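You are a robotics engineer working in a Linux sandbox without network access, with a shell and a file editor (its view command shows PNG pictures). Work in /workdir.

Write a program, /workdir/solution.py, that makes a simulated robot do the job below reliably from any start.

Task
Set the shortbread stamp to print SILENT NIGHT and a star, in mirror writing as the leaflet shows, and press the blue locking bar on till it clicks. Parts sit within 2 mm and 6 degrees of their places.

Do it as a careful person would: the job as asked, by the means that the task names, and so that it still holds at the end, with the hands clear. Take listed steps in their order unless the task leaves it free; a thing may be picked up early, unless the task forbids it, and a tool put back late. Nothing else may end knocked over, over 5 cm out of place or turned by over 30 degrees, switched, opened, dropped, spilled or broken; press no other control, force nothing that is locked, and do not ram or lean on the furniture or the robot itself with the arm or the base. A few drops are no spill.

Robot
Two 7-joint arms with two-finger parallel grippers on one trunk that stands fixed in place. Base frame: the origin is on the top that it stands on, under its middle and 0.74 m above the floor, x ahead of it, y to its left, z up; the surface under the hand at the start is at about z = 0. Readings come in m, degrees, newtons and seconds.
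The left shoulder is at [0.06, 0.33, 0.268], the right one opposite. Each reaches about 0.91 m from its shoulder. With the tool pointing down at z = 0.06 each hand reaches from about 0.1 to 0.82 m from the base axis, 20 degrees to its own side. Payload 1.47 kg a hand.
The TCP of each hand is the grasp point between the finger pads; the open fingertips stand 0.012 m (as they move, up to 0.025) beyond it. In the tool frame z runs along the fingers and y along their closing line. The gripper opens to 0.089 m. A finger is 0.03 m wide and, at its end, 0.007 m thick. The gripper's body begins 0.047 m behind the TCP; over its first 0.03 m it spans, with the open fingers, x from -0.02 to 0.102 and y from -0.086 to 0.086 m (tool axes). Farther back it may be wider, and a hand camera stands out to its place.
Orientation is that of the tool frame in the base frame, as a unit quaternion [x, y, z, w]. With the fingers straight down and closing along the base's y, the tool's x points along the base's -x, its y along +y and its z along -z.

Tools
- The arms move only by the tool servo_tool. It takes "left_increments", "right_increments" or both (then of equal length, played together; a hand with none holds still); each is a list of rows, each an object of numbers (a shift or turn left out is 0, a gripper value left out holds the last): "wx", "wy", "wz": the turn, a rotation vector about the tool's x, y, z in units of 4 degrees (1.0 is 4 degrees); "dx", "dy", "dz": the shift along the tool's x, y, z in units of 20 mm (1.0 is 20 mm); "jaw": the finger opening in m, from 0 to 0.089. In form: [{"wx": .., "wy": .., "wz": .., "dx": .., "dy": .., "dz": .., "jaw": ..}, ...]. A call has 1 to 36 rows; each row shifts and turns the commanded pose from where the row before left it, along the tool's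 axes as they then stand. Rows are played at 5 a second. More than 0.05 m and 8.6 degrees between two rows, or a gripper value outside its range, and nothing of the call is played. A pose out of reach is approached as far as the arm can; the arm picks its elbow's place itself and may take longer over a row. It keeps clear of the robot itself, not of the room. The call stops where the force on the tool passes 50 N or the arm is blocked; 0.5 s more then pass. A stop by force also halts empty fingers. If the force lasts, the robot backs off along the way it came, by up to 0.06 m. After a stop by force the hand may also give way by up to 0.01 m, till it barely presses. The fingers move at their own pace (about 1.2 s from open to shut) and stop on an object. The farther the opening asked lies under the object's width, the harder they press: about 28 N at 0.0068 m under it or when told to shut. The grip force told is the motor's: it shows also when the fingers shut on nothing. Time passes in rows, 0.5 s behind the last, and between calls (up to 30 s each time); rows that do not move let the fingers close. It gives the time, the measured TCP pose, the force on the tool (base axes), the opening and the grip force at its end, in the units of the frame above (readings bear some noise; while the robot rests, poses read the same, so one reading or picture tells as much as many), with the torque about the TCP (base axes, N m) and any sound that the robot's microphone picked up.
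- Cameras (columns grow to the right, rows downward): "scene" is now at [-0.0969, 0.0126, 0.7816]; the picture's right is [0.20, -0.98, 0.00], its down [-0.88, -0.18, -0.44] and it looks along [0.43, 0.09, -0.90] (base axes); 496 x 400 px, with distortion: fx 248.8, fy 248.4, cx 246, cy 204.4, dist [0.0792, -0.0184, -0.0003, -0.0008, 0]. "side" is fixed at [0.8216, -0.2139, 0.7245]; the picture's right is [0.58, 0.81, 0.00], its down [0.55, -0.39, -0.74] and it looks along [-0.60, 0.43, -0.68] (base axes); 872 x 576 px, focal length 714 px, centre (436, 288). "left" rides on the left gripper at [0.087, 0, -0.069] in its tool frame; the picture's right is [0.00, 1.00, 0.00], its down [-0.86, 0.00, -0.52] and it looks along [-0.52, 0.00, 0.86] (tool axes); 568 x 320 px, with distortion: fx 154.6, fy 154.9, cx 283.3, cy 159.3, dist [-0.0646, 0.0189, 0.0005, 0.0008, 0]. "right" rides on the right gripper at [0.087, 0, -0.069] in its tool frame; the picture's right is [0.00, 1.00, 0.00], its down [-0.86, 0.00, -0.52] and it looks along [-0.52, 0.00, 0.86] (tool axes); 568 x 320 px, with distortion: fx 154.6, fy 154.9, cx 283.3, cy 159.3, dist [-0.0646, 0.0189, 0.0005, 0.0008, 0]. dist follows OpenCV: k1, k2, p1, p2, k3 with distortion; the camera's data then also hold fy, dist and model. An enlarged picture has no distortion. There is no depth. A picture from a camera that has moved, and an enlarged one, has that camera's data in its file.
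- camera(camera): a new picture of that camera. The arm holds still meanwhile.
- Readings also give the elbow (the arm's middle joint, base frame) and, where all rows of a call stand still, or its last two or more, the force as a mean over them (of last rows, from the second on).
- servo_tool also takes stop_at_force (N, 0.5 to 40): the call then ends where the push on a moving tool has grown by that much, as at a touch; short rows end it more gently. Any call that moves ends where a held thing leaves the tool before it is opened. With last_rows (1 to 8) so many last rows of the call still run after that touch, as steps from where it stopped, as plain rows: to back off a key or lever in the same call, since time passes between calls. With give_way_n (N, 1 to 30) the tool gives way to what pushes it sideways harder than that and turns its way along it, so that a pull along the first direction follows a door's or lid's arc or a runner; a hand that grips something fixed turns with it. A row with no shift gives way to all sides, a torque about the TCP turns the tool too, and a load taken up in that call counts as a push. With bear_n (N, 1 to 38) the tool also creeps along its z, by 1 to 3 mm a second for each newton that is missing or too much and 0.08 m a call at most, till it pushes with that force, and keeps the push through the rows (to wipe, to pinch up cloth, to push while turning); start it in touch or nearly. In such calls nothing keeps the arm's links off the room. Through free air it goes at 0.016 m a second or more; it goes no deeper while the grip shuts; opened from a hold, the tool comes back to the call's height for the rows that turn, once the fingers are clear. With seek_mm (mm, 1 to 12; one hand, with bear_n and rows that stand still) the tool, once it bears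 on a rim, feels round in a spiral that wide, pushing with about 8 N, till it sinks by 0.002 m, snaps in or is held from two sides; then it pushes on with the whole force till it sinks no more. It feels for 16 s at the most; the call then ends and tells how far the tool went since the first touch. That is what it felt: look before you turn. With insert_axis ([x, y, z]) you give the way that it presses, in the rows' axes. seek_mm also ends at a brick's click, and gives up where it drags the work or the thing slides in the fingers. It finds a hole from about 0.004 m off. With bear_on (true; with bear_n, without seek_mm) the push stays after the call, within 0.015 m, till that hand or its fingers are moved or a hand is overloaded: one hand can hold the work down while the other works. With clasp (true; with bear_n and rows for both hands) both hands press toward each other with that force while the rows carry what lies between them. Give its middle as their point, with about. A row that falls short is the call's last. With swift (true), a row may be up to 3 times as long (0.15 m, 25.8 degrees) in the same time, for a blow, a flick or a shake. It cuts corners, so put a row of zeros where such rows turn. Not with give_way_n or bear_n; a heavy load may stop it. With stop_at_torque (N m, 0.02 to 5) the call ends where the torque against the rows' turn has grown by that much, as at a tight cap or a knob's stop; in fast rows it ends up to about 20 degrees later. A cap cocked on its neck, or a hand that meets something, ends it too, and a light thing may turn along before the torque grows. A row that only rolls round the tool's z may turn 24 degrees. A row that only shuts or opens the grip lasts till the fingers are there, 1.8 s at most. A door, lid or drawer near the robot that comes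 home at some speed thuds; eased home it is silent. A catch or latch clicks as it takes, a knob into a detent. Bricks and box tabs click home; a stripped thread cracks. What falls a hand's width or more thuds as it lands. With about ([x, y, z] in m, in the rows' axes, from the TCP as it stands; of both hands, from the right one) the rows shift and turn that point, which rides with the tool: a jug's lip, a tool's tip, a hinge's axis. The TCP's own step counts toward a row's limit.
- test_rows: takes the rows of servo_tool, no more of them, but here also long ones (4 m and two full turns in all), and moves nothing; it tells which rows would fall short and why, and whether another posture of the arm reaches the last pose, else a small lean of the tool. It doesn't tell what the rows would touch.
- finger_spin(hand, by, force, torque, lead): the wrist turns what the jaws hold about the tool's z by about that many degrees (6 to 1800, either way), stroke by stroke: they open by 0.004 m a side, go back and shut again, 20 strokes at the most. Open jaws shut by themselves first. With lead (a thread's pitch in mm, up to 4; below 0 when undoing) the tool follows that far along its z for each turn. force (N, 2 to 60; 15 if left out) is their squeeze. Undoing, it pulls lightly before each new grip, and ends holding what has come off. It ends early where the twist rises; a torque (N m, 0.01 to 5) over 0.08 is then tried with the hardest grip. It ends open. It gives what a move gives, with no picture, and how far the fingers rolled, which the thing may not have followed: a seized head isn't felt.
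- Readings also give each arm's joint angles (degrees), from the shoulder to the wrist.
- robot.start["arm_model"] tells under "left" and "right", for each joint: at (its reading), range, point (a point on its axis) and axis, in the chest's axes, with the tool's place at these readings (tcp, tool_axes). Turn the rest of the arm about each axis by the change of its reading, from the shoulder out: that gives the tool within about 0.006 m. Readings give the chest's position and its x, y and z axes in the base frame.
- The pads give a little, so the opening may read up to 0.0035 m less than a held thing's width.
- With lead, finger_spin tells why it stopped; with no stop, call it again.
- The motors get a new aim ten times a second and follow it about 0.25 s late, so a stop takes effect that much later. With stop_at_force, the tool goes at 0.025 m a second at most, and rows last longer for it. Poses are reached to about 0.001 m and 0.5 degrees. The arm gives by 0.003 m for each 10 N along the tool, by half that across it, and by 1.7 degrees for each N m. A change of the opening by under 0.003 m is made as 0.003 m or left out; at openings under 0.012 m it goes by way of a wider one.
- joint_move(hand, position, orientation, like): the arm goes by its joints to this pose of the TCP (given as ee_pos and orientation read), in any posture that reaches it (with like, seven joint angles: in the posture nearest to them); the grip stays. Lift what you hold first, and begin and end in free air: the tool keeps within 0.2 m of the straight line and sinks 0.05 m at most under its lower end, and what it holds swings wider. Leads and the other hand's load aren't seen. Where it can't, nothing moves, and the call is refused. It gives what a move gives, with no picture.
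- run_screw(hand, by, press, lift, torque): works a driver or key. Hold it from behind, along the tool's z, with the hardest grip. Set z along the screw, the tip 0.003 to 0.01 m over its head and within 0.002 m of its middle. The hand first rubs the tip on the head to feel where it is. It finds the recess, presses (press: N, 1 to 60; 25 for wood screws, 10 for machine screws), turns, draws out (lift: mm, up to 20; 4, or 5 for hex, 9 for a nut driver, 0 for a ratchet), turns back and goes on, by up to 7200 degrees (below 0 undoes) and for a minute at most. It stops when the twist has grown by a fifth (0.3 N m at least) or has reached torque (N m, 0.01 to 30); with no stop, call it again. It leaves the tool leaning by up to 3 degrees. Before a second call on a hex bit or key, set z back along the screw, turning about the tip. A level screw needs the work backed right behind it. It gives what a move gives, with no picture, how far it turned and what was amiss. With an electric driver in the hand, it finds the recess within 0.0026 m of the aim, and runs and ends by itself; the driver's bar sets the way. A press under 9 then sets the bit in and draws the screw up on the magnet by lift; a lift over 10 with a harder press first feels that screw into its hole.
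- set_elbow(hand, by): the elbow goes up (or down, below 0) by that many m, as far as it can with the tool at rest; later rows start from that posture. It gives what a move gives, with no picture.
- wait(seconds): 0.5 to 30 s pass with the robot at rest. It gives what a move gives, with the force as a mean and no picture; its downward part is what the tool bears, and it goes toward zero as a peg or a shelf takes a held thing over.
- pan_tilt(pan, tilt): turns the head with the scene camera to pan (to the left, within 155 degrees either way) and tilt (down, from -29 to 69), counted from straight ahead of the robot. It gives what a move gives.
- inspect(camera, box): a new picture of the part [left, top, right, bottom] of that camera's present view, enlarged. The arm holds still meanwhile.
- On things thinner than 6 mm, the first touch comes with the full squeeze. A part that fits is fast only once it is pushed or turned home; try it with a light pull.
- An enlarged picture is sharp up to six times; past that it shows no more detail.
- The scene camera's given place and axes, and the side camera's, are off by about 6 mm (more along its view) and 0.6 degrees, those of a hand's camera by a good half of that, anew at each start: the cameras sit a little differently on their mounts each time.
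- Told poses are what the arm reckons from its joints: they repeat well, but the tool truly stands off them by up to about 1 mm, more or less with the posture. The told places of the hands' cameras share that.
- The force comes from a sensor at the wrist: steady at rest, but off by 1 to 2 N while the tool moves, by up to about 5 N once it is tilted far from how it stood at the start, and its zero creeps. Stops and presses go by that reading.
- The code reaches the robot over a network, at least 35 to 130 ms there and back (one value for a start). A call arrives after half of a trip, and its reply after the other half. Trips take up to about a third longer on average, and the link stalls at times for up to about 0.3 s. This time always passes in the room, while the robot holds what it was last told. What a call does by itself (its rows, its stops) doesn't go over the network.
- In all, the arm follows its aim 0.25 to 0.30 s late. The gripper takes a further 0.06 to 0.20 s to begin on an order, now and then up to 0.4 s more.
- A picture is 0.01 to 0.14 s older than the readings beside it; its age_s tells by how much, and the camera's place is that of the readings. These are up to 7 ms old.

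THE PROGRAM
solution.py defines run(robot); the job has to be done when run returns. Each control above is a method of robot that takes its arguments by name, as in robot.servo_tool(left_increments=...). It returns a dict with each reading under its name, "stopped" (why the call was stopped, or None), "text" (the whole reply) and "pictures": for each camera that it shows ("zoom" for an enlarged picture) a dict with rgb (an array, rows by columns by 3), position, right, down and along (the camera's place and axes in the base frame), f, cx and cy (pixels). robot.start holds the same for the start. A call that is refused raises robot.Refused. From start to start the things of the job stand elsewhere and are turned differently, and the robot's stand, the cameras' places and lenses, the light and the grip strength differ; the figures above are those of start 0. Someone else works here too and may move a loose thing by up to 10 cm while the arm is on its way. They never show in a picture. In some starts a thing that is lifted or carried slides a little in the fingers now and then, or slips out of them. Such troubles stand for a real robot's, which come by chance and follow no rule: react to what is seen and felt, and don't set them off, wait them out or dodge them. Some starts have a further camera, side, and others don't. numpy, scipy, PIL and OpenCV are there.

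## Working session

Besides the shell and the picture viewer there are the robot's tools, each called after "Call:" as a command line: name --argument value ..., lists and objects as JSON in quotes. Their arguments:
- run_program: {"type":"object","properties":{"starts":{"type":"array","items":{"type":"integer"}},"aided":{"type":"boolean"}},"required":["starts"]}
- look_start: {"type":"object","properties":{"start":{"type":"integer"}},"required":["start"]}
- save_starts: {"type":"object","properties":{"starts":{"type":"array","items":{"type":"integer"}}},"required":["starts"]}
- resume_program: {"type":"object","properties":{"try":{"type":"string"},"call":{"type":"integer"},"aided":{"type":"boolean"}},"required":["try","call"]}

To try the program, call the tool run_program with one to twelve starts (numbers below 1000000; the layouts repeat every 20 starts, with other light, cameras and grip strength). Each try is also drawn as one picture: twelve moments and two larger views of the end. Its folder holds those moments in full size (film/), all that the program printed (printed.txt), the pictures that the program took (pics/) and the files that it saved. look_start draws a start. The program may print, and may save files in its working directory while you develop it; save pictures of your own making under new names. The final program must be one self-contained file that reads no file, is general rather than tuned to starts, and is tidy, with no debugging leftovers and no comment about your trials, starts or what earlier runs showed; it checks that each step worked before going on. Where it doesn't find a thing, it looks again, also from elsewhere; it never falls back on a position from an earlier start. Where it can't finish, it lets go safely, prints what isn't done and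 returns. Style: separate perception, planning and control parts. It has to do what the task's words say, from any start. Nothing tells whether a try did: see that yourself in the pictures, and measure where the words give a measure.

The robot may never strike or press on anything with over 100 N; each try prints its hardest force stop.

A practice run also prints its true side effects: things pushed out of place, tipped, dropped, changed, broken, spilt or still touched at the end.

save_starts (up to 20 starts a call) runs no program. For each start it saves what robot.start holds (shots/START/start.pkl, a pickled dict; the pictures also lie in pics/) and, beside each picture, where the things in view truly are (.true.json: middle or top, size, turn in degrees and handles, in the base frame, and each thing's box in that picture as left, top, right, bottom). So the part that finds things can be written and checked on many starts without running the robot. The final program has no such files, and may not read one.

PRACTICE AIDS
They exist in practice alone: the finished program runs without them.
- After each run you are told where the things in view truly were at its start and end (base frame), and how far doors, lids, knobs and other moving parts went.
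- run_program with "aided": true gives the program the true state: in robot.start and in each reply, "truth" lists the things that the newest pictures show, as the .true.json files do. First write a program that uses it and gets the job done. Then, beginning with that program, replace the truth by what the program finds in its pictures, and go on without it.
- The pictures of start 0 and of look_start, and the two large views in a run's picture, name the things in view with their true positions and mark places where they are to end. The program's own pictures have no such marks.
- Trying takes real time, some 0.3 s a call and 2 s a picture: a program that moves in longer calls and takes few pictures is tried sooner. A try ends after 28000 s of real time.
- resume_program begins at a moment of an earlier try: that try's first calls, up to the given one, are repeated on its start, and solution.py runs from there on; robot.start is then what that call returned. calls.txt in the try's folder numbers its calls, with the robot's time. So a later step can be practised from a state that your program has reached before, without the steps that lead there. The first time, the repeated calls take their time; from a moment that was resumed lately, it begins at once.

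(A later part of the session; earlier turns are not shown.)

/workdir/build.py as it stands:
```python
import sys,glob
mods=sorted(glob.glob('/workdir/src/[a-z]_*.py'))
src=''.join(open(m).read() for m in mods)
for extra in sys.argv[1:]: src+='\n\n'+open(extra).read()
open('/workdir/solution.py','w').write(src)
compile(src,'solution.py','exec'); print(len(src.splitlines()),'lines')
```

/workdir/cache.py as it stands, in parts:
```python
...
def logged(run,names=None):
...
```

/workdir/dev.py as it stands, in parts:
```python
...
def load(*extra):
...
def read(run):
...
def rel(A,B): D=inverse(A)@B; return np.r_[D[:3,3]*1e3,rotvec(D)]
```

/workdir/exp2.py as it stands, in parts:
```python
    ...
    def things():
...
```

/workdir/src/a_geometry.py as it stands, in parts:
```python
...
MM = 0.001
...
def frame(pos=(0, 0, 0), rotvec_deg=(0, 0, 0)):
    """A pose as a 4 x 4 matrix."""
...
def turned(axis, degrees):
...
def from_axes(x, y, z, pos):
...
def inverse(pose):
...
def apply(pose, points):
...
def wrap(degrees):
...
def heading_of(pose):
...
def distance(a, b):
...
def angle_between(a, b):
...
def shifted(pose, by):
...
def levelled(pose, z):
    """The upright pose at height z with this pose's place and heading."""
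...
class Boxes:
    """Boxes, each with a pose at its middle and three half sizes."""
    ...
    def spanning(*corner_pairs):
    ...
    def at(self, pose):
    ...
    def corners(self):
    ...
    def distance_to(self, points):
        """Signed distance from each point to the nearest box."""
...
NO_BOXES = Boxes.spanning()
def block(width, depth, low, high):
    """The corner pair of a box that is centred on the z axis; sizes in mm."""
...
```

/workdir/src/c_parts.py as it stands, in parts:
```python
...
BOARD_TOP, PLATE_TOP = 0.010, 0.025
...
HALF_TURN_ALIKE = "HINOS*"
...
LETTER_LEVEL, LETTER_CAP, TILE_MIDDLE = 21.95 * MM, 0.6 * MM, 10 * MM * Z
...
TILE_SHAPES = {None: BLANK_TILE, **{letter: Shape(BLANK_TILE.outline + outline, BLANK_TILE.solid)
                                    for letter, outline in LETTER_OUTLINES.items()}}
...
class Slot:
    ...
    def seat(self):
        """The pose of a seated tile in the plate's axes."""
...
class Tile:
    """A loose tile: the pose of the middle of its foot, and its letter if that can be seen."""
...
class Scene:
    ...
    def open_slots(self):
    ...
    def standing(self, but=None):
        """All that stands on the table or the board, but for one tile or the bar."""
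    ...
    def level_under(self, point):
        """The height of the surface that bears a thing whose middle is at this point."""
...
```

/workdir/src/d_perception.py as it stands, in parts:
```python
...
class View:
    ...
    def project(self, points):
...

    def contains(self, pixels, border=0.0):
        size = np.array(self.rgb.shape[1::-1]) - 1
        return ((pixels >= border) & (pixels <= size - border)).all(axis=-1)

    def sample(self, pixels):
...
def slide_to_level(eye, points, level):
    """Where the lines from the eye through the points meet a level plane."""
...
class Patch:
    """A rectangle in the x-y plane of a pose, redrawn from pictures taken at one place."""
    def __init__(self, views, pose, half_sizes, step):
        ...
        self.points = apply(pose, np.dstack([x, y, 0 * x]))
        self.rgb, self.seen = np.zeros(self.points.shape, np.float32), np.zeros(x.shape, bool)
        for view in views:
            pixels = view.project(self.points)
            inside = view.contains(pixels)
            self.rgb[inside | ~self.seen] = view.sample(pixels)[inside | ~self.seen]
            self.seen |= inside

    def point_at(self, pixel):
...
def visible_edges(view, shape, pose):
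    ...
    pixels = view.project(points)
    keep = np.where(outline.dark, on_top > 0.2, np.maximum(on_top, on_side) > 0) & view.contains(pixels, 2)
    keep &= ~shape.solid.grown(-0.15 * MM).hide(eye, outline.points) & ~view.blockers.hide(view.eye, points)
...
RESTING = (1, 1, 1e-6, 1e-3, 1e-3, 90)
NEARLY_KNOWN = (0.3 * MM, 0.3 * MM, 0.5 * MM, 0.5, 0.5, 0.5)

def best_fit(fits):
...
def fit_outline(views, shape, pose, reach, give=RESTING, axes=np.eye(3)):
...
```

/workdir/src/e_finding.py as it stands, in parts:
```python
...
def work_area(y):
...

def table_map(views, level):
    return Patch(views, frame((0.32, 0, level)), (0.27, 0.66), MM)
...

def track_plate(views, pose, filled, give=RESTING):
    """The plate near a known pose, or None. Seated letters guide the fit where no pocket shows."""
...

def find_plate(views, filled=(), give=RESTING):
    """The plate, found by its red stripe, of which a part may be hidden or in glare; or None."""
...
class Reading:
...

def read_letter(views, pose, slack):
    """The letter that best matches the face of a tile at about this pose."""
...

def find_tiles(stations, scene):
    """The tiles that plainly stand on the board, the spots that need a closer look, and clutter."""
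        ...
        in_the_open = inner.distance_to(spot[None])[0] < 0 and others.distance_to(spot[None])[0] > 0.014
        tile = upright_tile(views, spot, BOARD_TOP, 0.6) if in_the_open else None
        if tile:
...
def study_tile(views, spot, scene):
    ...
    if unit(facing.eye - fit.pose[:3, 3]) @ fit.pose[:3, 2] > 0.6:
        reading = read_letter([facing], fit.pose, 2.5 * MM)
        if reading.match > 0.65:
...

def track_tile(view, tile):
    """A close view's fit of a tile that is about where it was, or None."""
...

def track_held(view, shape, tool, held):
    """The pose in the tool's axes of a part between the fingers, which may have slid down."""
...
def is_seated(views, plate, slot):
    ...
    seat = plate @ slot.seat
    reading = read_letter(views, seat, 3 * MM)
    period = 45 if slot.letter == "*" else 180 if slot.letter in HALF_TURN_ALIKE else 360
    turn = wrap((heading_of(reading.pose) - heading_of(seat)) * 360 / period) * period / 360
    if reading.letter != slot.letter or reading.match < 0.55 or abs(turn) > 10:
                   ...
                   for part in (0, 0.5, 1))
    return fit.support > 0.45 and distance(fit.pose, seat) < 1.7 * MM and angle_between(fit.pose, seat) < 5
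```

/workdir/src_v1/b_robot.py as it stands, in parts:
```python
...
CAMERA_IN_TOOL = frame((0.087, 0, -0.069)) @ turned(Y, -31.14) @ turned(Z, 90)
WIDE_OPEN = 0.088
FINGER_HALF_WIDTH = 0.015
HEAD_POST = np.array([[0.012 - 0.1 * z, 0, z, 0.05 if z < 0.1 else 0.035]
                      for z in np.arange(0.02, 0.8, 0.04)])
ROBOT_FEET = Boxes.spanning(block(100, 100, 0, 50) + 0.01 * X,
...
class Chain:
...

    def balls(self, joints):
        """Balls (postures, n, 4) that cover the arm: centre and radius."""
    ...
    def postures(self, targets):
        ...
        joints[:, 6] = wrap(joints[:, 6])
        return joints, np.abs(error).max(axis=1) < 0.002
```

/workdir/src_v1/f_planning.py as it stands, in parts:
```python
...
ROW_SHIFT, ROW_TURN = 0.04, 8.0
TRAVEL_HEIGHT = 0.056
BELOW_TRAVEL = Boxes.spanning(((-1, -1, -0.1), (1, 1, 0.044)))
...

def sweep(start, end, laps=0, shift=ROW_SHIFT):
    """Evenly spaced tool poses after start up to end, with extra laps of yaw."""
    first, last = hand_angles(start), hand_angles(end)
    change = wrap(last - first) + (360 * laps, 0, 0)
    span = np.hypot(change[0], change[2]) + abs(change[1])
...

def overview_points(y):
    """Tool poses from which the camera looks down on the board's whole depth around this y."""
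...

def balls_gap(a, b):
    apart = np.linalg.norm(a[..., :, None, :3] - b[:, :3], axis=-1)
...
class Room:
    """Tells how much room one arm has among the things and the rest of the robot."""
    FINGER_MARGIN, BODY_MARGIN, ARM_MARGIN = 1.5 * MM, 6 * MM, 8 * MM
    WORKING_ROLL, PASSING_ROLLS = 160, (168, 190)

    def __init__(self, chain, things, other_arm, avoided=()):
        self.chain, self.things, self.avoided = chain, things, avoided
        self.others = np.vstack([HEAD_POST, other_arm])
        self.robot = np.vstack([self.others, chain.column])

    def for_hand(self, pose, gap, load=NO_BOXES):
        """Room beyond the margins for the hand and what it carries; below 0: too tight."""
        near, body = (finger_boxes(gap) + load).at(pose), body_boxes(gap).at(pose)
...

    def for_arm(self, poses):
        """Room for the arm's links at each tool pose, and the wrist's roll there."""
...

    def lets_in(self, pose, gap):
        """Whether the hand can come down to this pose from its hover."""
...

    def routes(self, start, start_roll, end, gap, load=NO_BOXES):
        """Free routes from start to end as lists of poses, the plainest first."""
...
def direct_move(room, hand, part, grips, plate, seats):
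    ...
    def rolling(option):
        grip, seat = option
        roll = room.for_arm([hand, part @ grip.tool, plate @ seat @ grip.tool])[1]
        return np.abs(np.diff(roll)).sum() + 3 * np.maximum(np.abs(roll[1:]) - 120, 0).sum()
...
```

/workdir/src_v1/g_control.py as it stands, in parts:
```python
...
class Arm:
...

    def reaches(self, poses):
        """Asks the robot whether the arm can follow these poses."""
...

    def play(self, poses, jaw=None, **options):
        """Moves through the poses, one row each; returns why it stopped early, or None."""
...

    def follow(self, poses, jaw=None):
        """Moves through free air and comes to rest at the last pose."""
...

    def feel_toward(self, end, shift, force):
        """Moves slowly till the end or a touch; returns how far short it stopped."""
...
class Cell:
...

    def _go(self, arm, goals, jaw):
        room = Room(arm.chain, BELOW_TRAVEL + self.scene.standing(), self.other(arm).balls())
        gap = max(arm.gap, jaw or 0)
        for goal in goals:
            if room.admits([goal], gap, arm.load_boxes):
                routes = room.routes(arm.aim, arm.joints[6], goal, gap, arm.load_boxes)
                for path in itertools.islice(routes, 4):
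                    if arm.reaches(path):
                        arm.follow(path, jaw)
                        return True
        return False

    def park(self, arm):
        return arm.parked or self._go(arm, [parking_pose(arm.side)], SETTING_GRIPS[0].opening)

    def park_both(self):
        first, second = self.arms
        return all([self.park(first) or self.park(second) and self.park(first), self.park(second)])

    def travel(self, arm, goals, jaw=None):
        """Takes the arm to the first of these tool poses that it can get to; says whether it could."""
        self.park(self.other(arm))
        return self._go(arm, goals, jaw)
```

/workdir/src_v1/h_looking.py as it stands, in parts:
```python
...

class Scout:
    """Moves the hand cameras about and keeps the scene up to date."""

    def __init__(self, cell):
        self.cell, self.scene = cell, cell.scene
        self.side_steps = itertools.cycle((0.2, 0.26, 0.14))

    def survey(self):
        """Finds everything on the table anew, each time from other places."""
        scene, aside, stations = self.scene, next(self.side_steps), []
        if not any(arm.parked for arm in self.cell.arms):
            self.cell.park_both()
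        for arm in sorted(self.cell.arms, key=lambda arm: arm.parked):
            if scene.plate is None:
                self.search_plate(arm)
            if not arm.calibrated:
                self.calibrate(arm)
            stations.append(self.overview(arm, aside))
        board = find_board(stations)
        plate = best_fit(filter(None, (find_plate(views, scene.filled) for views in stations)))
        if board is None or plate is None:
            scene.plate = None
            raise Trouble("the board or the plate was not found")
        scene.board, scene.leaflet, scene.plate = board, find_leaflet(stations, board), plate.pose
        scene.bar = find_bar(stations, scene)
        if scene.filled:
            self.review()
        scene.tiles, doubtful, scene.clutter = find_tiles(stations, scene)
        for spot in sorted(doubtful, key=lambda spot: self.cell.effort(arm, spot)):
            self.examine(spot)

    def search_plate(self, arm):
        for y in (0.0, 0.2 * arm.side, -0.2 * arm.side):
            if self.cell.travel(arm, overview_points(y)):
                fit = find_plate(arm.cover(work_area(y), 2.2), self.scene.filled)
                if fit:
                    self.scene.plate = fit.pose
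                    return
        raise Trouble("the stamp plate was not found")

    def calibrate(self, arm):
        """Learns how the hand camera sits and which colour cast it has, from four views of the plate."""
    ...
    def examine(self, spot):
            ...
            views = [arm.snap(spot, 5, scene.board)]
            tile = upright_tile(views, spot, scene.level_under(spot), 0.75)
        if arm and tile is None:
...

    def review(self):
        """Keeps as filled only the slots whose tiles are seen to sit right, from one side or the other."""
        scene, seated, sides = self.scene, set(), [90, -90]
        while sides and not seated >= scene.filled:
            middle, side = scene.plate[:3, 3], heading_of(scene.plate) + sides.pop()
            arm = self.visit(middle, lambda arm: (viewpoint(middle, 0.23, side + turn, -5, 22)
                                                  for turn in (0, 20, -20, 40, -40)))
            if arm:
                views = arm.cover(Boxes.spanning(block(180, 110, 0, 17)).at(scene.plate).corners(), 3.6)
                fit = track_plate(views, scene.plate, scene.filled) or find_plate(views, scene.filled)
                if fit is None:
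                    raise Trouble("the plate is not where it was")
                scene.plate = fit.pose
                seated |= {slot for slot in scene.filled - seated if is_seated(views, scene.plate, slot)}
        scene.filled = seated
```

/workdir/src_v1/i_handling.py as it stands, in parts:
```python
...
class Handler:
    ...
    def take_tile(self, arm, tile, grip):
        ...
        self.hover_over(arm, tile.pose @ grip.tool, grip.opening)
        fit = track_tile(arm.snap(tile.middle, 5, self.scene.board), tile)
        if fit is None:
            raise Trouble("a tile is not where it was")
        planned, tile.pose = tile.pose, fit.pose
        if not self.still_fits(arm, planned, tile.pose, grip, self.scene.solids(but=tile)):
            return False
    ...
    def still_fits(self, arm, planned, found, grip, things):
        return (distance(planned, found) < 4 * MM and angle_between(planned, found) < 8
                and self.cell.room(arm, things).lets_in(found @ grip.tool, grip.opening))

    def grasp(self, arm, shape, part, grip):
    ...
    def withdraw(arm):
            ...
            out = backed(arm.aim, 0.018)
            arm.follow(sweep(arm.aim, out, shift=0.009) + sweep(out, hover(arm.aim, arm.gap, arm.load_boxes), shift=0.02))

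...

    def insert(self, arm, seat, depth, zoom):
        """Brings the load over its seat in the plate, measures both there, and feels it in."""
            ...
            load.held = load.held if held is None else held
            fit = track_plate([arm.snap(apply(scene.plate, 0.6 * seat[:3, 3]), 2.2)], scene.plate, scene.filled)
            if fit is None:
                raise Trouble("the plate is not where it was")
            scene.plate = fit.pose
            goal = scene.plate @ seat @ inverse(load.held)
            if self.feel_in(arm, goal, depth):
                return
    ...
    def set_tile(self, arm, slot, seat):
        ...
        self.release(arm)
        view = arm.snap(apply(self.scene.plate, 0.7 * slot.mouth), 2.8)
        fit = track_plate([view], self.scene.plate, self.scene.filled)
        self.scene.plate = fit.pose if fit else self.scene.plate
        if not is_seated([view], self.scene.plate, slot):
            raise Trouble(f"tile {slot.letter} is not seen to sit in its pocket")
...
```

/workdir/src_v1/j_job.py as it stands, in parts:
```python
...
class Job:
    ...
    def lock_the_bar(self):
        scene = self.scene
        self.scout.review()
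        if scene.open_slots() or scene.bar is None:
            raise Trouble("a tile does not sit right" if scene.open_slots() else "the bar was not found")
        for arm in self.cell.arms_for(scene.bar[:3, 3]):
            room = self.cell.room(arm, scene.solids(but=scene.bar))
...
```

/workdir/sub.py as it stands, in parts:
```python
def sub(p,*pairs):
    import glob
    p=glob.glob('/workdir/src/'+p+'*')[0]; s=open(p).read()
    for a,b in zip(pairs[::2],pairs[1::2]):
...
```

View /workdir/pics/m.png

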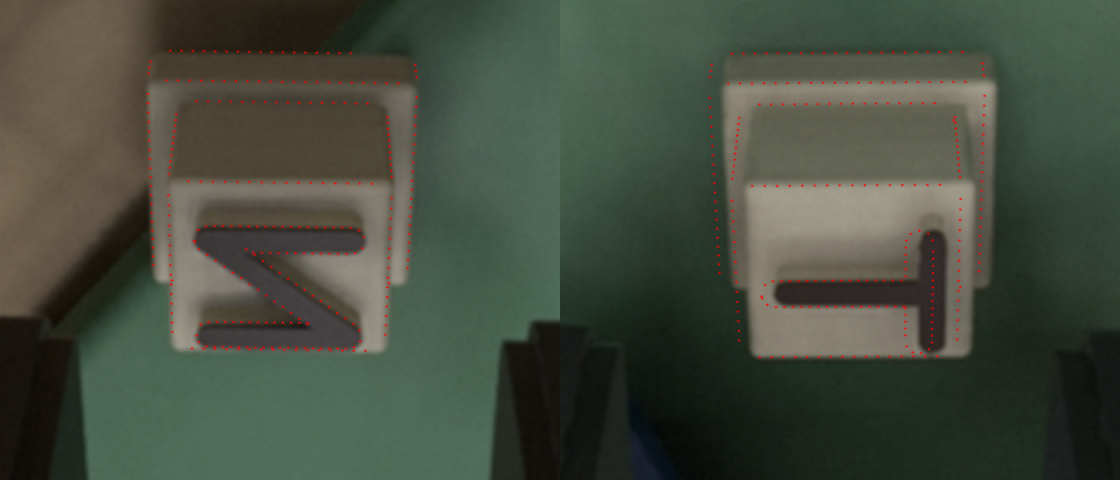

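```bash
cd /workdir; cat > t2.py <<'E'
from sub import sub
import re,glob
def between(p,a,b,new):
    p=glob.glob('/workdir/src/'+p+'*')[0]; s=open(p).read()
    i=s.index(a); j=s.index(b,i) if b else len(s)
    open(p,'w').write(s[:i]+new+s[j:])
open('sub.py','a').write('''
def between(p,a,b,new):
    import glob
    p=glob.glob('/workdir/src/'+p+'*')[0]; s=open(p).read()
    assert s.count(a)==1,(a,s.count(a))
    i=s.index(a); j=s.index(b,i+1) if b else len(s)
    open(p,'w').write(s[:i]+new+s[j:])
''')
sub('d_','''NEARLY_KNOWN =''','''AS_SEEN = (1, 1, MM, 0.3, 0.3, 90)
NEARLY_KNOWN =''')
# ---- reading
between('e_','def read_letter(views','def find_tiles(','''def read_letters(views, pose, slack, count):
    """The letters that best match the face of a tile at about this pose, each at another place."""
    disc, names, patterns = letter_patterns()
    patch = Patch(views, pose @ frame(LETTER_LEVEL * Z), [slack + READING_RADIUS * READING_STEP] * 2, READING_STEP)
    windows = np.lib.stride_tricks.sliding_window_view(np.log(patch.rgb.mean(axis=2) + 10), disc.shape)
    matches, readings = normalised(windows[:, :, disc]) @ patterns.T, []
    for _ in range(count):
        row, column, best = np.unravel_index(matches.argmax(), matches.shape)
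        letter, turn = names[best]
        foot = patch.point_at((column + READING_RADIUS, row + READING_RADIUS)) - LETTER_LEVEL * pose[:3, 2]
        readings.append(Reading(letter, shifted(pose, foot - pose[:3, 3]) @ turned(Z, turn), float(matches.max())))
        matches[max(row - 3, 0):row + 4, max(column - 3, 0):column + 4] = -1
    return readings


def fit_tile(views, letter, pose, reach, give=RESTING):
    """Fits a tile, trying every turn that its letter leaves open, and places nearby if the fit is poor."""
    def settled(start):
        rough = fit_outline(views, TILE_SHAPES[letter], start, reach, give)
        return fit_outline(views, TILE_SHAPES[letter], rough.pose, MM, give)

    fit = best_fit(settled(pose @ turned(Z, turn)) for turn in {None: (0, 90), "*": (0, 45, 90, 135)}.get(letter, (0,)))
    if 0.3 < fit.support < 0.7:
        fit = best_fit([fit] + [settled(shifted(fit.pose, 1.3 * MM * way)) for way in (X, -X, Y, -Y)])
    return fit


def upright_tile(views, foot, least_support):
    """The tile that stands upright with its foot near this point, or None."""
    readings = [reading for reading in read_letters(views, frame(foot), 8 * MM, 3) if reading.match > 0.62]
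    for reading in readings:
        fit = fit_tile(views, reading.letter, reading.pose, 2 * MM)
        if fit.support > least_support:
            return Tile(fit.pose, reading.letter)
    return None


def foot_under(spot, view, level):
    """Where a tile that was seen at a spot would stand on this level."""
    return np.append(slide_to_level(view.eye, spot, level + 0.011)[:2], level)


''')
sub('e_','upright_tile(views, spot, BOARD_TOP, 0.6)','upright_tile(views, foot_under(spot, views[0], BOARD_TOP), 0.6)',
 'reading = read_letter([facing], fit.pose, 2.5 * MM)','reading, = read_letters([facing], fit.pose, 2.5 * MM, 1)',
 'reading = read_letter(views, seat, 3 * MM)','reading, = read_letters(views, seat, 3 * MM, 1)',
 'def track_plate(views, pose, filled, give=RESTING):','def track_plate(views, pose, filled, give=AS_SEEN):',
 'def find_plate(views, filled=(), give=RESTING):','def find_plate(views, filled=(), give=AS_SEEN):',
 'distance(fit.pose, seat) < 1.7 * MM','distance(fit.pose, seat) < 1.8 * MM')
between('e_','def track_tile(view','def track_held(','''def symmetry_of(letter):
    """The least turn in degrees after which a letter looks the same."""
    return 45 if letter == "*" else 180 if letter in HALF_TURN_ALIKE else 360


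def track_tile(view, tile):
    """The pose in a close view of a tile that is about where it was, or None."""
    if not (tile.upright and tile.letter):
        fit = fit_outline([view], TILE_SHAPES[tile.letter], tile.pose, 2 * MM)
        return fit.pose if fit.support > 0.45 else None
    found = upright_tile([view], tile.pose[:3, 3], 0.65)
    if found is None or found.letter != tile.letter:
        return None
    turned_round = tile.letter in HALF_TURN_ALIKE and angle_between(found.pose, tile.pose) > 90
    return found.pose @ turned(Z, 180 * turned_round)


''')
sub('e_','''    period = 45 if slot.letter == "*" else 180 if slot.letter in HALF_TURN_ALIKE else 360
''','''    period = 45 if slot.letter == "*" else 180 if slot.letter in HALF_TURN_ALIKE else 360
''','''def symmetry_of(letter):
    """The least turn in degrees after which a letter looks the same."""
    return 45 if letter == "*" else 180 if letter in HALF_TURN_ALIKE else 360


''','')
# ---- chain
sub('b_','''    def balls(self, joints):''','''    def tools(self, joints):
        return self.link_motions(joints)[:, 6] @ self.tool

    def balls(self, joints):''',
'''        return joints, np.abs(error).max(axis=1) < 0.002''','''        natural = (joints[:, 1] > -MOST_LEAN_BACK) & (np.abs(joints[:, 6]) < MOST_WRIST_ROLL)
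        return joints, natural & (np.abs(error).max(axis=1) < 0.002)''',
'''FINGER_HALF_WIDTH = 0.015
''','''FINGER_HALF_WIDTH = 0.015
MOST_LEAN_BACK, MOST_WRIST_ROLL = 50, 165
''','WIDE_OPEN = 0.088\n','')
# ---- planning
sub('f_','TRAVEL_HEIGHT = 0.056','TRAVEL_HEIGHT = 0.060',
'''def sweep(start, end, laps=0, shift=ROW_SHIFT):
    """Evenly spaced tool poses after start up to end, with extra laps of yaw."""''','''def sweep(start, end, shift=ROW_SHIFT):
    """Evenly spaced tool poses after start up to end."""''',
'wrap(last - first) + (360 * laps, 0, 0)','wrap(last - first)')
between('f_','def overview_points(y)','def balls_gap','''def overview_points(y, side):
    """Tool poses from which an arm's camera looks down from this y on its half of the board."""
    for height, x, turn in itertools.product((0.52, 0.46), (0.3, 0.35), (0, 15, -15)):
        yield viewpoint(np.array([x, y, 0]), height, turn - side * 90, 18, 18)


def parking_pose(side):
    return hand_pose((0.28, side * 0.53, 0.25), -side * 90)


def ways(start, end, side):
    """Lists of stops from start to end: straight, over the top, or by way of a roomy place."""
    yield [end]
    for height in (0.16, 0.28):
        rise, fall = ([shifted(p, Z * (height - p[2, 3]))] * bool(p[2, 3] < height - 0.01) for p in (start, end))
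        hubs = [[hand_pose((0.31, side * y, height), 180)] for y in (0.12, 0.32)]
        for stops in [rise, fall] * bool(rise and fall) + [rise + fall] + [rise + hub + fall for hub in hubs]:
            if stops:
                yield stops + [end]


''')
between('f_','    FINGER_MARGIN, BODY_MARGIN','    def for_hand(','''    FINGER_MARGIN, BODY_MARGIN, ARM_MARGIN = 1.5 * MM, 6 * MM, 8 * MM
    COLUMN_MARGIN, OTHER_ARM_MARGIN = 10 * MM, 35 * MM
    JOINT_LEVERS = np.radians([0.45, 0.45, 0.3, 0.4, 0.15, 0.25, 0.1])

    def __init__(self, chain, things, other_arm, avoided=()):
        self.chain, self.things, self.avoided = chain, things, avoided
        self.others = np.vstack([HEAD_POST, other_arm + (0, 0, 0, self.OTHER_ARM_MARGIN)])
        self.robot = np.vstack([self.others, chain.column + (0, 0, 0, self.COLUMN_MARGIN)])

''')
between('f_','    def for_arm(self','    def lets_in(','''    def for_links(self, joints):
        """Room beyond the margin for the arm's links in each posture."""
        balls = self.chain.balls(joints)
        flat = balls.reshape(-1, 4)
        to_things = (self.things.distance_to(flat[:, :3]) - flat[:, 3]).reshape(len(joints), -1)
        return np.minimum.reduce([to_things.min(axis=1), balls_gap(balls, self.others),
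                                  balls_gap(balls[:, -5:], self.chain.column)]) - self.ARM_MARGIN

    def admits(self, poses, gap, load=NO_BOXES):
        if any(self.for_hand(pose, gap, load) < 0 for pose in poses):
            return False
        joints, reached = self.chain.postures(poses)
        return reached.all() and self.for_links(joints).min() >= 0

''')
between('f_','    def routes(self','''

# ====''','''    def postures_along(self, joints, stops, gap, load):
        """The postures at the stops, if the arm is free to swing through them from these joints; else None."""
        postures, reached = self.chain.postures(stops)
        if not reached.all():
            return None
        legs = [np.linspace(a, b, 2 + int(np.linalg.norm((b - a) * self.JOINT_LEVERS) / 0.012))
                for a, b in zip([joints, *postures], postures)]
        links, tools = self.for_links(np.vstack(legs)), self.chain.tools(np.vstack(legs))
        ends = min(self.for_hand(tool, gap, load) for tool in tools[[0, -1]])
        spare = min(12 * MM, 0.5 * ends, ends - MM)
        free = (links.min() >= min(0, links[0] - MM) and all(strays_little(self.chain.tools(leg)) for leg in legs)
                and all(self.for_hand(tool, gap, load) >= spare for tool in tools))
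        return postures if free else None


def strays_little(tools):
    """Whether a swing keeps as near to its straight line as the robot demands."""
    places = tools[:, :3, 3]
    straight = np.linspace(places[0], places[-1], len(places))
    return (np.linalg.norm(places - straight, axis=1).max() < 0.17
            and places[:, 2].min() > straight[:, 2].min() - 0.035)
''')
sub('f_','roll = room.for_arm([hand, part @ grip.tool, plate @ seat @ grip.tool])[1]','roll = room.chain.postures([hand, part @ grip.tool, plate @ seat @ grip.tool])[0][:, 6]')
# ---- control
between('g_','    def reaches(self','    def play(','''    def reaches(self, end):
        """Asks the robot whether the arm can go straight to this pose."""
        rows = increments(self.aim, sweep(self.aim, end, shift=0.015))
        return "fall short" not in self.link.call("test_rows", **{f"{self.name}_increments": rows})["text"]

    def swing_to(self, pose, posture):
        """Goes to a pose by the joints; False if the robot will not."""
        try:
            reply = self.link.call("joint_move", hand=self.name, position=pose[:3, 3].tolist(), like=posture.tolist(),
                                   orientation=Rotation.from_matrix(pose[:3, :3]).as_quat().tolist())
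        except Trouble:
            return False
        self.aim = pose
        self.check_arrival(pose, reply["stopped"])
        return True

    def check_arrival(self, pose, stopped):
        if stopped or distance(self.pose, pose) > 0.01:
            self.aim = self.pose
            raise Trouble(f"the {self.name} arm did not get through: {stopped or 'it fell short'}")

''')
between('g_','    def follow(self','    def feel_toward(','''    def follow(self, poses):
        """Moves through free air and comes to rest at the last pose."""
        self.check_arrival(poses[-1], self.play(poses + poses[-1:]))

    def move(self, end, shift=ROW_SHIFT):
        self.follow(sweep(self.aim, end, shift))

''')
between('g_','    def _go(self','    def park_both(','''    def _go(self, arm, goals, jaw):
        room = Room(arm.chain, BELOW_TRAVEL + self.scene.standing(), self.other(arm).balls())
        for goal in goals:
            if room.admits([goal], jaw or arm.gap, arm.load_boxes) and self._swing(arm, room, goal):
                if jaw and abs(arm.gap - jaw) > 2 * MM:
                    arm.set_jaw(jaw)
                return True
        return False

    @staticmethod
    def _swing(arm, room, goal):
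        for stops in ways(arm.aim, goal, arm.side):
            postures = room.postures_along(arm.joints, stops, arm.gap, arm.load_boxes)
            if postures is not None and all(map(arm.swing_to, stops, postures)):
                return True
        return False

    def park(self, arm):
        return arm.parked or self._go(arm, [parking_pose(arm.side)], SETTING_GRIPS[0].opening)

''')
sub('g_','''    def travel(self, arm, goals, jaw=None):
        """Takes the arm to the first of these tool poses that it can get to; says whether it could."""
        self.park(self.other(arm))
        return self._go(arm, goals, jaw)''','''    def travel(self, arm, goals, jaw=None):
        """Takes the arm to the first of these tool poses that it can get to; says whether it could."""
        self.park(self.other(arm))
        return self._go(arm, goals, jaw)''')
E
python3 t2.py; grep -n "work_area\|overview_points\|routes\|for_arm\|read_letter\b" src/*.py
```

```text
src/e_finding.py:10:def work_area(y):
src/f_planning.py:4:# Planning: room to move, routes and viewpoints
src/f_planning.py:67:def overview_points(y, side):
src/h_looking.py:40:            if self.cell.travel(arm, overview_points(y)):
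src/h_looking.py:41:                fit = find_plate(arm.cover(work_area(y), 2.2), self.scene.filled)
src/h_looking.py:70:        if not self.cell.travel(arm, overview_points(y)):
src/h_looking.py:72:        return arm.cover(work_area(y), 3.6)
```

```bash
cd /workdir; cat > t2.py <<'E'
from sub import sub,between
between('e_','def work_area(y)','def table_map','''def work_area(y, side):
    """The corners of the part of the table that one arm looks over from a place at this y."""
    return np.array([(x, y + side * aside, 0) for x in (0.08, 0.52) for aside in (-0.19, 0.34)])


''')
sub('d_','''        for view in views:
            pixels = view.project(self.points)
            inside = view.contains(pixels)
            self.rgb[inside | ~self.seen] = view.sample(pixels)[inside | ~self.seen]
            self.seen |= inside
''','''        deepest = np.full(x.shape, -np.inf)
        for view in views:
            pixels = view.project(self.points)
            depth = view.depth_in(pixels)
            self.rgb[depth > deepest] = view.sample(pixels)[depth > deepest]
            deepest = np.maximum(deepest, depth)
        self.seen = deepest >= 0
''','''self.rgb, self.seen = np.zeros(self.points.shape, np.float32), np.zeros(x.shape, bool)''','''self.rgb = np.zeros(self.points.shape, np.float32)''',
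'''    def contains(self, pixels, border=0.0):
        size = np.array(self.rgb.shape[1::-1]) - 1
        return ((pixels >= border) & (pixels <= size - border)).all(axis=-1)
''','''    def depth_in(self, pixels):
        """How far pixels lie inside the picture's border."""
        return np.minimum(pixels, np.array(self.rgb.shape[1::-1]) - 1 - pixels).min(axis=-1)
''','view.contains(pixels, 2)','(view.depth_in(pixels) >= 2)')
between('h_','class Scout:','    def calibrate(','''class Scout:
    """Moves the hand cameras about and keeps the scene up to date."""

    def __init__(self, cell):
        self.cell, self.scene = cell, cell.scene
        self.side_steps = itertools.cycle((0.1, 0.14, 0.05))

    def survey(self):
        """Finds everything on the table anew, each time from other places."""
        scene, aside, stations = self.scene, next(self.side_steps), []
        if not any(arm.parked for arm in self.cell.arms):
            self.cell.park_both()
        arms = sorted(self.cell.arms, key=lambda arm: arm.parked)
        while not (scene.plate is not None and self.review()):
            self.search_plate(arms[0])
            if not scene.filled:
                break
        for arm in arms:
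            if not arm.calibrated:
                self.calibrate(arm)
            stations.append(self.overview(arm, aside))
        board = find_board(stations)
        if board is None:
            raise Trouble("the board was not found")
        scene.board, scene.leaflet = board, find_leaflet(stations, board)
        scene.bar = find_bar(stations, scene)
        scene.tiles, doubtful, scene.clutter = find_tiles(stations, scene)
        for spot in sorted(doubtful, key=lambda spot: self.cell.effort(arms[1], spot)):
            self.examine(spot)

    def search_plate(self, arm):
        for y in arm.side * np.array([-0.06, 0.15, -0.2]):
            if self.cell.travel(arm, overview_points(y, arm.side), SETTING_GRIPS[0].opening):
                fit = find_plate(arm.cover(work_area(y, arm.side), 2.8), self.scene.filled, RESTING)
                if fit:
                    self.scene.plate = fit.pose
                    return
        raise Trouble("the stamp plate was not found")

''')
sub('h_','''        while not (scene.plate is not None and self.review()):
            self.search_plate(arms[0])
            if not scene.filled:
                break
''','''        if scene.plate is None or not self.review():
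            self.search_plate(arms[0])
            if scene.filled and not self.review():
                raise Trouble("the plate could not be made out")
''',
'''        if not self.cell.travel(arm, overview_points(y)):''','''        if not self.cell.travel(arm, overview_points(y, arm.side), SETTING_GRIPS[0].opening):''',
'arm.cover(work_area(y), 3.6)','arm.cover(work_area(y, arm.side), 4.3)',
'upright_tile(views, spot, scene.level_under(spot), 0.75)','upright_tile(views, foot_under(spot, views[0], scene.level_under(spot)), 0.75)')
between('h_','    def review(self)',None,'''    def review(self):
        """Keeps as filled only the slots whose tiles are seen to sit right; False if the plate is gone."""
        scene, seated = self.scene, set()
        for side in (-90, 90):
            middle, yaw = scene.plate[:3, 3], heading_of(scene.plate) + side
            arm = self.visit(middle, lambda arm: (viewpoint(middle, 0.23, yaw + turn, -5, 22)
                                                  for turn in (0, 20, -20, 40, -40)))
            if arm:
                views = arm.cover(Boxes.spanning(block(180, 110, 0, 17)).at(scene.plate).corners(), 3.6)
                fit = track_plate(views, scene.plate, scene.filled) or find_plate(views, scene.filled)
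                if fit is None:
                    return False
                scene.plate = levelled(fit.pose, PLATE_TOP)
                seated |= {slot for slot in scene.filled - seated if is_seated(views, fit.pose, slot)}
                if seated == scene.filled:
                    break
        scene.filled = seated
        return True
''')
sub('j_','''        self.scout.review()
        if scene.open_slots() or scene.bar is None:
            raise Trouble("a tile does not sit right" if scene.open_slots() else "the bar was not found")
''','''        if not self.scout.review() or scene.open_slots():
            raise Trouble("the tiles are not all seen to sit right")
        if scene.bar is None:
            raise Trouble("the bar was not found")
''')
sub('i_','''        fit = track_tile(arm.snap(tile.middle, 5, self.scene.board), tile)
        if fit is None:
            raise Trouble("a tile is not where it was")
        planned, tile.pose = tile.pose, fit.pose
''','''        found = track_tile(arm.snap(tile.middle, 5, self.scene.board), tile)
        if found is None:
            raise Trouble("a tile is not where it was")
        planned, tile.pose = tile.pose, found
''','''        return (distance(planned, found) < 4 * MM and angle_between(planned, found) < 8
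                and self.cell.room(arm, things).lets_in(found @ grip.tool, grip.opening))
''','''        """Whether the grip that was planned also suits the part as it is found."""
        pose = found @ grip.tool
        if distance(planned, found) > 4 * MM or angle_between(planned, found) > 8:
            return False
        if self.cell.room(arm, things).lets_in(pose, grip.opening) and arm.reaches(pose):
            return True
        self.cell.avoided.append(pose)
        return False
''','''            fit = track_plate([arm.snap(apply(scene.plate, 0.6 * seat[:3, 3]), 2.2)], scene.plate, scene.filled)
            if fit is None:
                raise Trouble("the plate is not where it was")
            scene.plate = fit.pose
            goal = scene.plate @ seat @ inverse(load.held)
''','''            goal = self.sight_plate(arm.snap(apply(scene.plate, 0.6 * seat[:3, 3]), 2.2)) @ seat @ inverse(load.held)
''','''    def insert(self''','''    def sight_plate(self, view):
        """The plate's pose as this close view shows it."""
        fit = track_plate([view], self.scene.plate, self.scene.filled)
        if fit is None:
            raise Trouble("the plate is not where it was")
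        self.scene.plate = levelled(fit.pose, PLATE_TOP)
        return fit.pose

    def insert(self''','''        view = arm.snap(apply(self.scene.plate, 0.7 * slot.mouth), 2.8)
        fit = track_plate([view], self.scene.plate, self.scene.filled)
        self.scene.plate = fit.pose if fit else self.scene.plate
        if not is_seated([view], self.scene.plate, slot):''','''        view = arm.snap(apply(self.scene.plate, 0.7 * slot.mouth), 2.5)
        if not is_seated([view], self.sight_plate(view), slot):''',
'sweep(arm.aim, out, shift=0.009) + sweep(out, hover(arm.aim, arm.gap, arm.load_boxes), shift=0.02)','sweep(arm.aim, out, 0.009) + sweep(out, hover(arm.aim, arm.gap, arm.load_boxes), 0.02)')
E
python3 t2.py
cat > exp5.py <<'E'
def run(robot):
    job=Job(robot); job.scout.examine=lambda spot: None
    job.scout.survey()
    print(''.join(t.letter for t in job.scene.tiles), job.cell.link.readings['time_s'])
E
python3 build.py exp5.py rec.py; python3 - <<'E'
import dev; dev.load(); from dev import *
from cache import logged
for run in ('011_start9','011_start5','011_start12'):
  s=''
  for n,k,a,o in logged(run,['track_tile']):
    p=track_tile(*a); s+=f' {a[1].letter}:'+('None' if p is None else str(rel(a[1].pose,p)[[0,1,5]].round(1)))
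  print(s)
s,c=read('011_start5'); chest=from_axes(*np.array(s['chest axes'],float),s['chest position'])
for nm in('left','right'):
    ch=Chain(s['arm_model'][nm],chest); R=[r for n,a,r in c if isinstance(r,dict) and nm+'_ee_pos' in r]
    e=ch.tools(np.array([r[nm+'_joint angles'] for r in R]))[:,:3,3]-np.array([r[nm+'_ee_pos'] for r in R]); print(nm,np.abs(e).max(0)*1e3)
    side=np.sign(ch.shoulder[1])
    for y in (-0.2,-0.06,0.1,0.3): print(y,ch.postures(list(overview_points(y*side,side)))[1].astype(int),ch.postures(list(overview_points(y*side,side)))[0][0].round())
E
```

```text
2057 lines
 N:[-0.4  0.  -0.3] T:None T:[-0.5  1.4  1.1] T:[0.1 1.4 0.8] T:[0.  1.4 1.1] T:[0.6 1.5 0.8]
 N:[ 0.3 -0.1  0.2] S:[ 0.2 -0.1 -0. ] T:[ 0.  -0.1  0.3] I:[0.  0.5 0.6] E:[ 0.2 -0.3 -0.5] L:[-0.4  0.6  0.1] L:[ 0.5  1.2 -0. ] L:[-0.1  0.1  0.1] L:[ 0.1 -0.2 -0.1] T:[0.1 0.4 0.2] G:[-0.1  0.5 -0.4] N:[ 0.5  0.7 -0.1] I:[0.9 0.2 0.5] H:[ 0.1  0.6 -0.3] H:[ 0.2  0.3 -0.1] H:[-0.3 -0.4 -0.1] *:[-0.6  0.9  0.1] *:[-0.5  0.4 -0.1]
 S:[ 0.4 -0.3 -0.6] I:[-0.5 -0.8  0.5] T:[ 1.4  0.3 -0.3] E:[ 0.5 -0.5  1.1] N:[-1.  -0.4  0.6] L:[ 0.1 -0.2 -0.2] L:[ 0.3 -0.1  0.2] H:[ 0.7 -0.   0.3] T:[-0.6 -0.2  0.2] I:[-0.7 -0.5  0. ] G:[-0.7  0.2  1. ] *:[ 0.3 -0.1  0. ] N:[0.7 0.4 0.3] N:[-0.2  0.8  0. ]
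left [0.735 0.824 0.757]
-0.2 [0 0 0 0 0 0 0 0 0 0 0 0] [ 71.  53.   0.  10.  -7. 131. 157.]
-0.06 [0 0 1 0 0 1 1 0 1 1 1 1] [ 66.  39.   0.  26. -10. 131. 151.]
0.1 [1 1 1 1 1 1 1 1 1 1 1 1] [ 58.  -3.   0.  87. -10. 112. 145.]
0.3 [1 1 1 1 1 1 1 1 1 1 1 1] [ 36. -31.   0. 113. -15. 109. 122.]
right [0.807 0.912 0.616]
-0.2 [0 0 0 0 0 0 0 0 0 0 0 0] [ 71.  53.   0.  10.  -7. 131. 157.]
-0.06 [0 1 0 0 1 0 1 1 0 1 1 1] [ 66.  39.   0.  26.  -9. 131. 151.]
0.1 [1 1 1 1 1 1 1 1 1 1 1 1] [ 58.  -3.   0.  87. -10. 112. 145.]
0.3 [1 1 1 1 1 1 1 1 1 1 1 1] [ 36. -32.   0. 113. -15. 109. 123.]
```

```bash
cd /workdir; cat > t2.py <<'E'
from sub import sub,between
between('h_','    def search_plate(','    def calibrate(','''    def search_plate(self, arms):
        for out, arm in itertools.product((FARTHEST_ACROSS, 0.2), arms):
            if self.cell.travel(arm, overview_points(out * arm.side, arm.side), SETTING_GRIPS[0].opening):
                fit = find_plate(arm.cover(work_area(out * arm.side, arm.side), 2.8), self.scene.filled, RESTING)
                if fit:
                    self.scene.plate = fit.pose
                    return
        raise Trouble("the stamp plate was not found")

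''')
sub('h_','self.search_plate(arms[0])','self.search_plate(arms)','y = middle[1, 3] + aside * arm.side','y = arm.side * max(arm.side * middle[1, 3] + aside, FARTHEST_ACROSS)',
'class Scout:','''FARTHEST_ACROSS = -0.04


class Scout:''')
E
python3 t2.py; python3 build.py exp5.py rec.py
```

```text
2060 lines
```

Call:
run_program --starts '[9,17,0,14]'

```text
start 9: the program ran to its end; ended at 61 s after 40 calls; force stops 0; side effects: none; picture: runs/013_start9/film.png
truly, at the start (base frame, m): stamp plate middle [0.222, -0.072, 0.024], turned -159.0 degrees; letter s tile middle [0.279, -0.39, 0.021], turned 134.0 degrees; letter i tile middle [0.255, 0.088, 0.021], turned 49.0 degrees; letter l tile middle [0.149, 0.188, 0.015], turned 83.0 degrees; letter e tile middle [0.395, 0.113, 0.021], turned 88.0 degrees; letter n tile middle [0.197, -0.336, 0.021], turned 168.0 degrees; letter t tile middle [0.365, 0.06, 0.021], turned -21.0 degrees; letter n tile middle [0.443, -0.271, 0.021], turned -51.0 degrees; letter i tile middle [0.139, 0.135, 0.011], turned -104.0 degrees; letter g tile middle [0.294, -0.253, 0.021], turned -18.0 degrees; letter h tile middle [0.278, 0.241, 0.021], turned -126.0 degrees; letter t tile middle [0.332, 0.237, 0.021], turned 94.0 degrees; star tile middle [0.194, -0.428, 0.011], turned 170.0 degrees; locking bar middle [0.4, -0.05, 0.025], turned -90.0 degrees; shortbread stamp leaflet middle [0.57, -0.05, 0.133], turned -90.0 degrees; sweet bun middle [0.857, 0.009, 0.286]
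truly, at the end (base frame, m): stamp plate middle [0.222, -0.072, 0.024], turned -159.0 degrees; letter s tile middle [0.279, -0.39, 0.021], turned 134.0 degrees; letter i tile middle [0.255, 0.088, 0.021], turned 49.0 degrees; letter l tile middle [0.149, 0.188, 0.015], turned 83.0 degrees; letter e tile middle [0.395, 0.113, 0.021], turned 88.0 degrees; letter n tile middle [0.197, -0.336, 0.021], turned 168.0 degrees; letter t tile middle [0.365, 0.06, 0.021], turned -21.0 degrees; letter n tile middle [0.443, -0.271, 0.021], turned -51.0 degrees; letter i tile middle [0.139, 0.135, 0.011], turned -104.0 degrees; letter g tile middle [0.294, -0.253, 0.021], turned -18.0 degrees; letter h tile middle [0.278, 0.241, 0.021], turned -126.0 degrees; letter t tile middle [0.332, 0.237, 0.021], turned 94.0 degrees; star tile middle [0.194, -0.428, 0.011], turned 170.0 degrees; locking bar middle [0.4, -0.05, 0.025], turned -90.0 degrees; letter y tile middle [0.272, -0.306, 0.021], turned -10.0 degrees; letter o tile middle [0.272, -0.19, 0.021], turned -172.0 degrees
TIOJGEYNTH 60.2
wall 96 cpu 12

start 17: the program ran to its end; ended at 81 s after 47 calls; force stops 0; side effects: none; picture: runs/013_start17/film.png
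truly, at the start (base frame, m): stamp plate middle [0.252, 0.002, 0.024], turned 3.0 degrees; letter s tile middle [0.227, -0.159, 0.021], turned 24.0 degrees; letter i tile middle [0.415, 0.255, 0.021], turned 93.0 degrees; letter l tile middle [0.278, 0.132, 0.021], turned -115.0 degrees; letter e tile middle [0.471, 0.146, 0.011], turned -94.0 degrees; letter n tile middle [0.349, -0.326, 0.021], turned -175.0 degrees; letter t tile middle [0.407, 0.162, 0.021], turned -163.0 degrees; letter n tile middle [0.29, -0.345, 0.021], turned 68.0 degrees; letter i tile middle [0.364, 0.271, 0.021], turned 81.0 degrees; letter g tile middle [0.436, -0.155, 0.021], turned -135.0 degrees; letter h tile middle [0.251, 0.311, 0.021], turned -133.0 degrees; letter t tile middle [0.234, 0.153, 0.021], turned 98.0 degrees; star tile middle [0.203, -0.291, 0.021], turned 87.0 degrees; locking bar middle [0.4, 0.0, 0.025], turned -90.0 degrees; shortbread stamp leaflet middle [0.578, 0.026, 0.133], turned -91.0 degrees; letter j tile middle [0.334, -0.14, 0.021], turned -175.0 degrees
truly, at the end (base frame, m): stamp plate middle [0.252, 0.002, 0.024], turned 3.0 degrees; letter s tile middle [0.227, -0.159, 0.021], turned 24.0 degrees; letter i tile middle [0.415, 0.255, 0.021], turned 93.0 degrees; letter l tile middle [0.278, 0.132, 0.021], turned -115.0 degrees; letter e tile middle [0.471, 0.146, 0.011], turned -94.0 degrees; letter n tile middle [0.349, -0.326, 0.021], turned -175.0 degrees; letter t tile middle [0.407, 0.162, 0.021], turned -163.0 degrees; letter n tile middle [0.29, -0.345, 0.021], turned 68.0 degrees; letter i tile middle [0.364, 0.271, 0.021], turned 81.0 degrees; letter g tile middle [0.436, -0.155, 0.021], turned -135.0 degrees; letter h tile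 middle [0.251, 0.311, 0.021], turned -133.0 degrees; letter t tile middle [0.234, 0.153, 0.021], turned 98.0 degrees; star tile middle [0.203, -0.291, 0.021], turned 87.0 degrees; locking bar middle [0.4, 0.0, 0.025], turned -90.0 degrees; letter y tile middle [0.272, -0.256, 0.021], turned -10.0 degrees; green work board middle [0.305, 0.0, 0.009], turned -90.0 degrees
LOJTSTYIIH*N 80.4
wall 121 cpu 15

start 0: the program ran to its end; ended at 63 s after 40 calls; force stops 0; side effects: none; picture: runs/013_start0/film.png
truly, at the start (base frame, m): stamp plate middle [0.232, 0.161, 0.024], turned 29.0 degrees; letter s tile middle [0.155, -0.12, 0.017], turned 133.0 degrees; letter i tile middle [0.404, 0.394, 0.021], turned -97.0 degrees; letter l tile middle [0.288, 0.468, 0.021], turned -179.0 degrees; letter e tile middle [0.358, 0.314, 0.021], turned -42.0 degrees; letter n tile middle [0.226, -0.024, 0.021], turned 26.0 degrees; letter t tile middle [0.406, 0.268, 0.021], turned -159.0 degrees; letter n tile middle [0.304, -0.223, 0.01], turned 99.0 degrees; letter i tile middle [0.17, 0.422, 0.021], turned 64.0 degrees; letter g tile middle [0.415, -0.06, 0.021], turned 81.0 degrees; letter h tile middle [0.271, 0.324, 0.021], turned -120.0 degrees; letter t tile middle [0.352, 0.425, 0.021], turned -86.0 degrees; star tile middle [0.203, -0.168, 0.021], turned -25.0 degrees; locking bar middle [0.4, 0.15, 0.025], turned -90.0 degrees; shortbread stamp leaflet middle [0.564, 0.128, 0.133], turned -91.0 degrees; letter j tile middle [0.334, 0.01, 0.021], turned -175.0 degrees
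truly, at the end (base frame, m): stamp plate middle [0.232, 0.161, 0.024], turned 29.0 degrees; letter s tile middle [0.155, -0.12, 0.017], turned 133.0 degrees; letter i tile middle [0.404, 0.394, 0.021], turned -97.0 degrees; letter l tile middle [0.288, 0.468, 0.021], turned -179.0 degrees; letter e tile middle [0.358, 0.314, 0.021], turned -42.0 degrees; letter n tile middle [0.226, -0.024, 0.021], turned 26.0 degrees; letter t tile middle [0.406, 0.268, 0.021], turned -159.0 degrees; letter n tile middle [0.304, -0.223, 0.01], turned 99.0 degrees; letter i tile middle [0.17, 0.422, 0.021], turned 64.0 degrees; letter g tile middle [0.415, -0.06, 0.021], turned 81.0 degrees; letter h tile middle [0.271, 0.324, 0.021], turned -120.0 degrees; letter t tile middle [0.352, 0.425, 0.021], turned -86.0 degrees; star tile middle [0.203, -0.168, 0.021], turned -25.0 degrees; locking bar middle [0.4, 0.15, 0.025], turned -90.0 degrees; green work board middle [0.305, 0.15, 0.009], turned -90.0 degrees; shortbread stamp leaflet middle [0.564, 0.128, 0.133], turned -91.0 degrees
HEOJTNYGITL* 62.4
wall 102 cpu 15

start 14: the program ran to its end; ended at 66 s after 41 calls; force stops 0; side effects: none; picture: runs/013_start14/film.png
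truly, at the start (base frame, m): stamp plate middle [0.22, 0.118, 0.024], turned -93.0 degrees; letter s tile middle [0.156, -0.051, 0.017], turned -135.0 degrees; letter i tile middle [0.221, 0.265, 0.021], turned 12.0 degrees; letter l tile middle [0.177, 0.29, 0.021], turned -33.0 degrees; letter e tile middle [0.315, 0.102, 0.021], turned -137.0 degrees; letter n tile middle [0.258, -0.291, 0.021], turned 51.0 degrees; letter t tile middle [0.408, 0.238, 0.021], turned -151.0 degrees; letter n tile middle [0.167, -0.222, 0.021], turned 171.0 degrees; letter i tile middle [0.393, 0.303, 0.021], turned 116.0 degrees; letter g tile middle [0.344, 0.031, 0.021], turned -141.0 degrees; letter h tile middle [0.306, 0.365, 0.021], turned -142.0 degrees; letter t tile middle [0.314, 0.294, 0.021], turned 43.0 degrees; star tile middle [0.235, -0.145, 0.021], turned -174.0 degrees; locking bar middle [0.4, 0.05, 0.025], turned -90.0 degrees; shortbread stamp leaflet middle [0.581, -0.004, 0.133], turned -89.0 degrees; letter j tile middle [0.334, -0.09, 0.021], turned -175.0 degrees
truly, at the end (base frame, m): stamp plate middle [0.22, 0.118, 0.024], turned -93.0 degrees; letter s tile middle [0.156, -0.051, 0.017], turned -135.0 degrees; letter i tile middle [0.221, 0.265, 0.021], turned 12.0 degrees; letter l tile middle [0.177, 0.29, 0.021], turned -33.0 degrees; letter e tile middle [0.315, 0.102, 0.021], turned -137.0 degrees; letter n tile middle [0.258, -0.291, 0.021], turned 51.0 degrees; letter t tile middle [0.408, 0.238, 0.021], turned -151.0 degrees; letter n tile middle [0.167, -0.222, 0.021], turned 171.0 degrees; letter i tile middle [0.393, 0.303, 0.021], turned 116.0 degrees; letter g tile middle [0.344, 0.031, 0.021], turned -141.0 degrees; letter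 h tile middle [0.306, 0.365, 0.021], turned -142.0 degrees; letter t tile middle [0.314, 0.294, 0.021], turned 43.0 degrees; star tile middle [0.235, -0.145, 0.021], turned -174.0 degrees; locking bar middle [0.4, 0.05, 0.025], turned -90.0 degrees; letter y tile middle [0.272, -0.206, 0.021], turned -10.0 degrees; green work board middle [0.305, 0.05, 0.009], turned -90.0 degrees
GTEITOJIH*Y 65.5
wall 109 cpu 14
```

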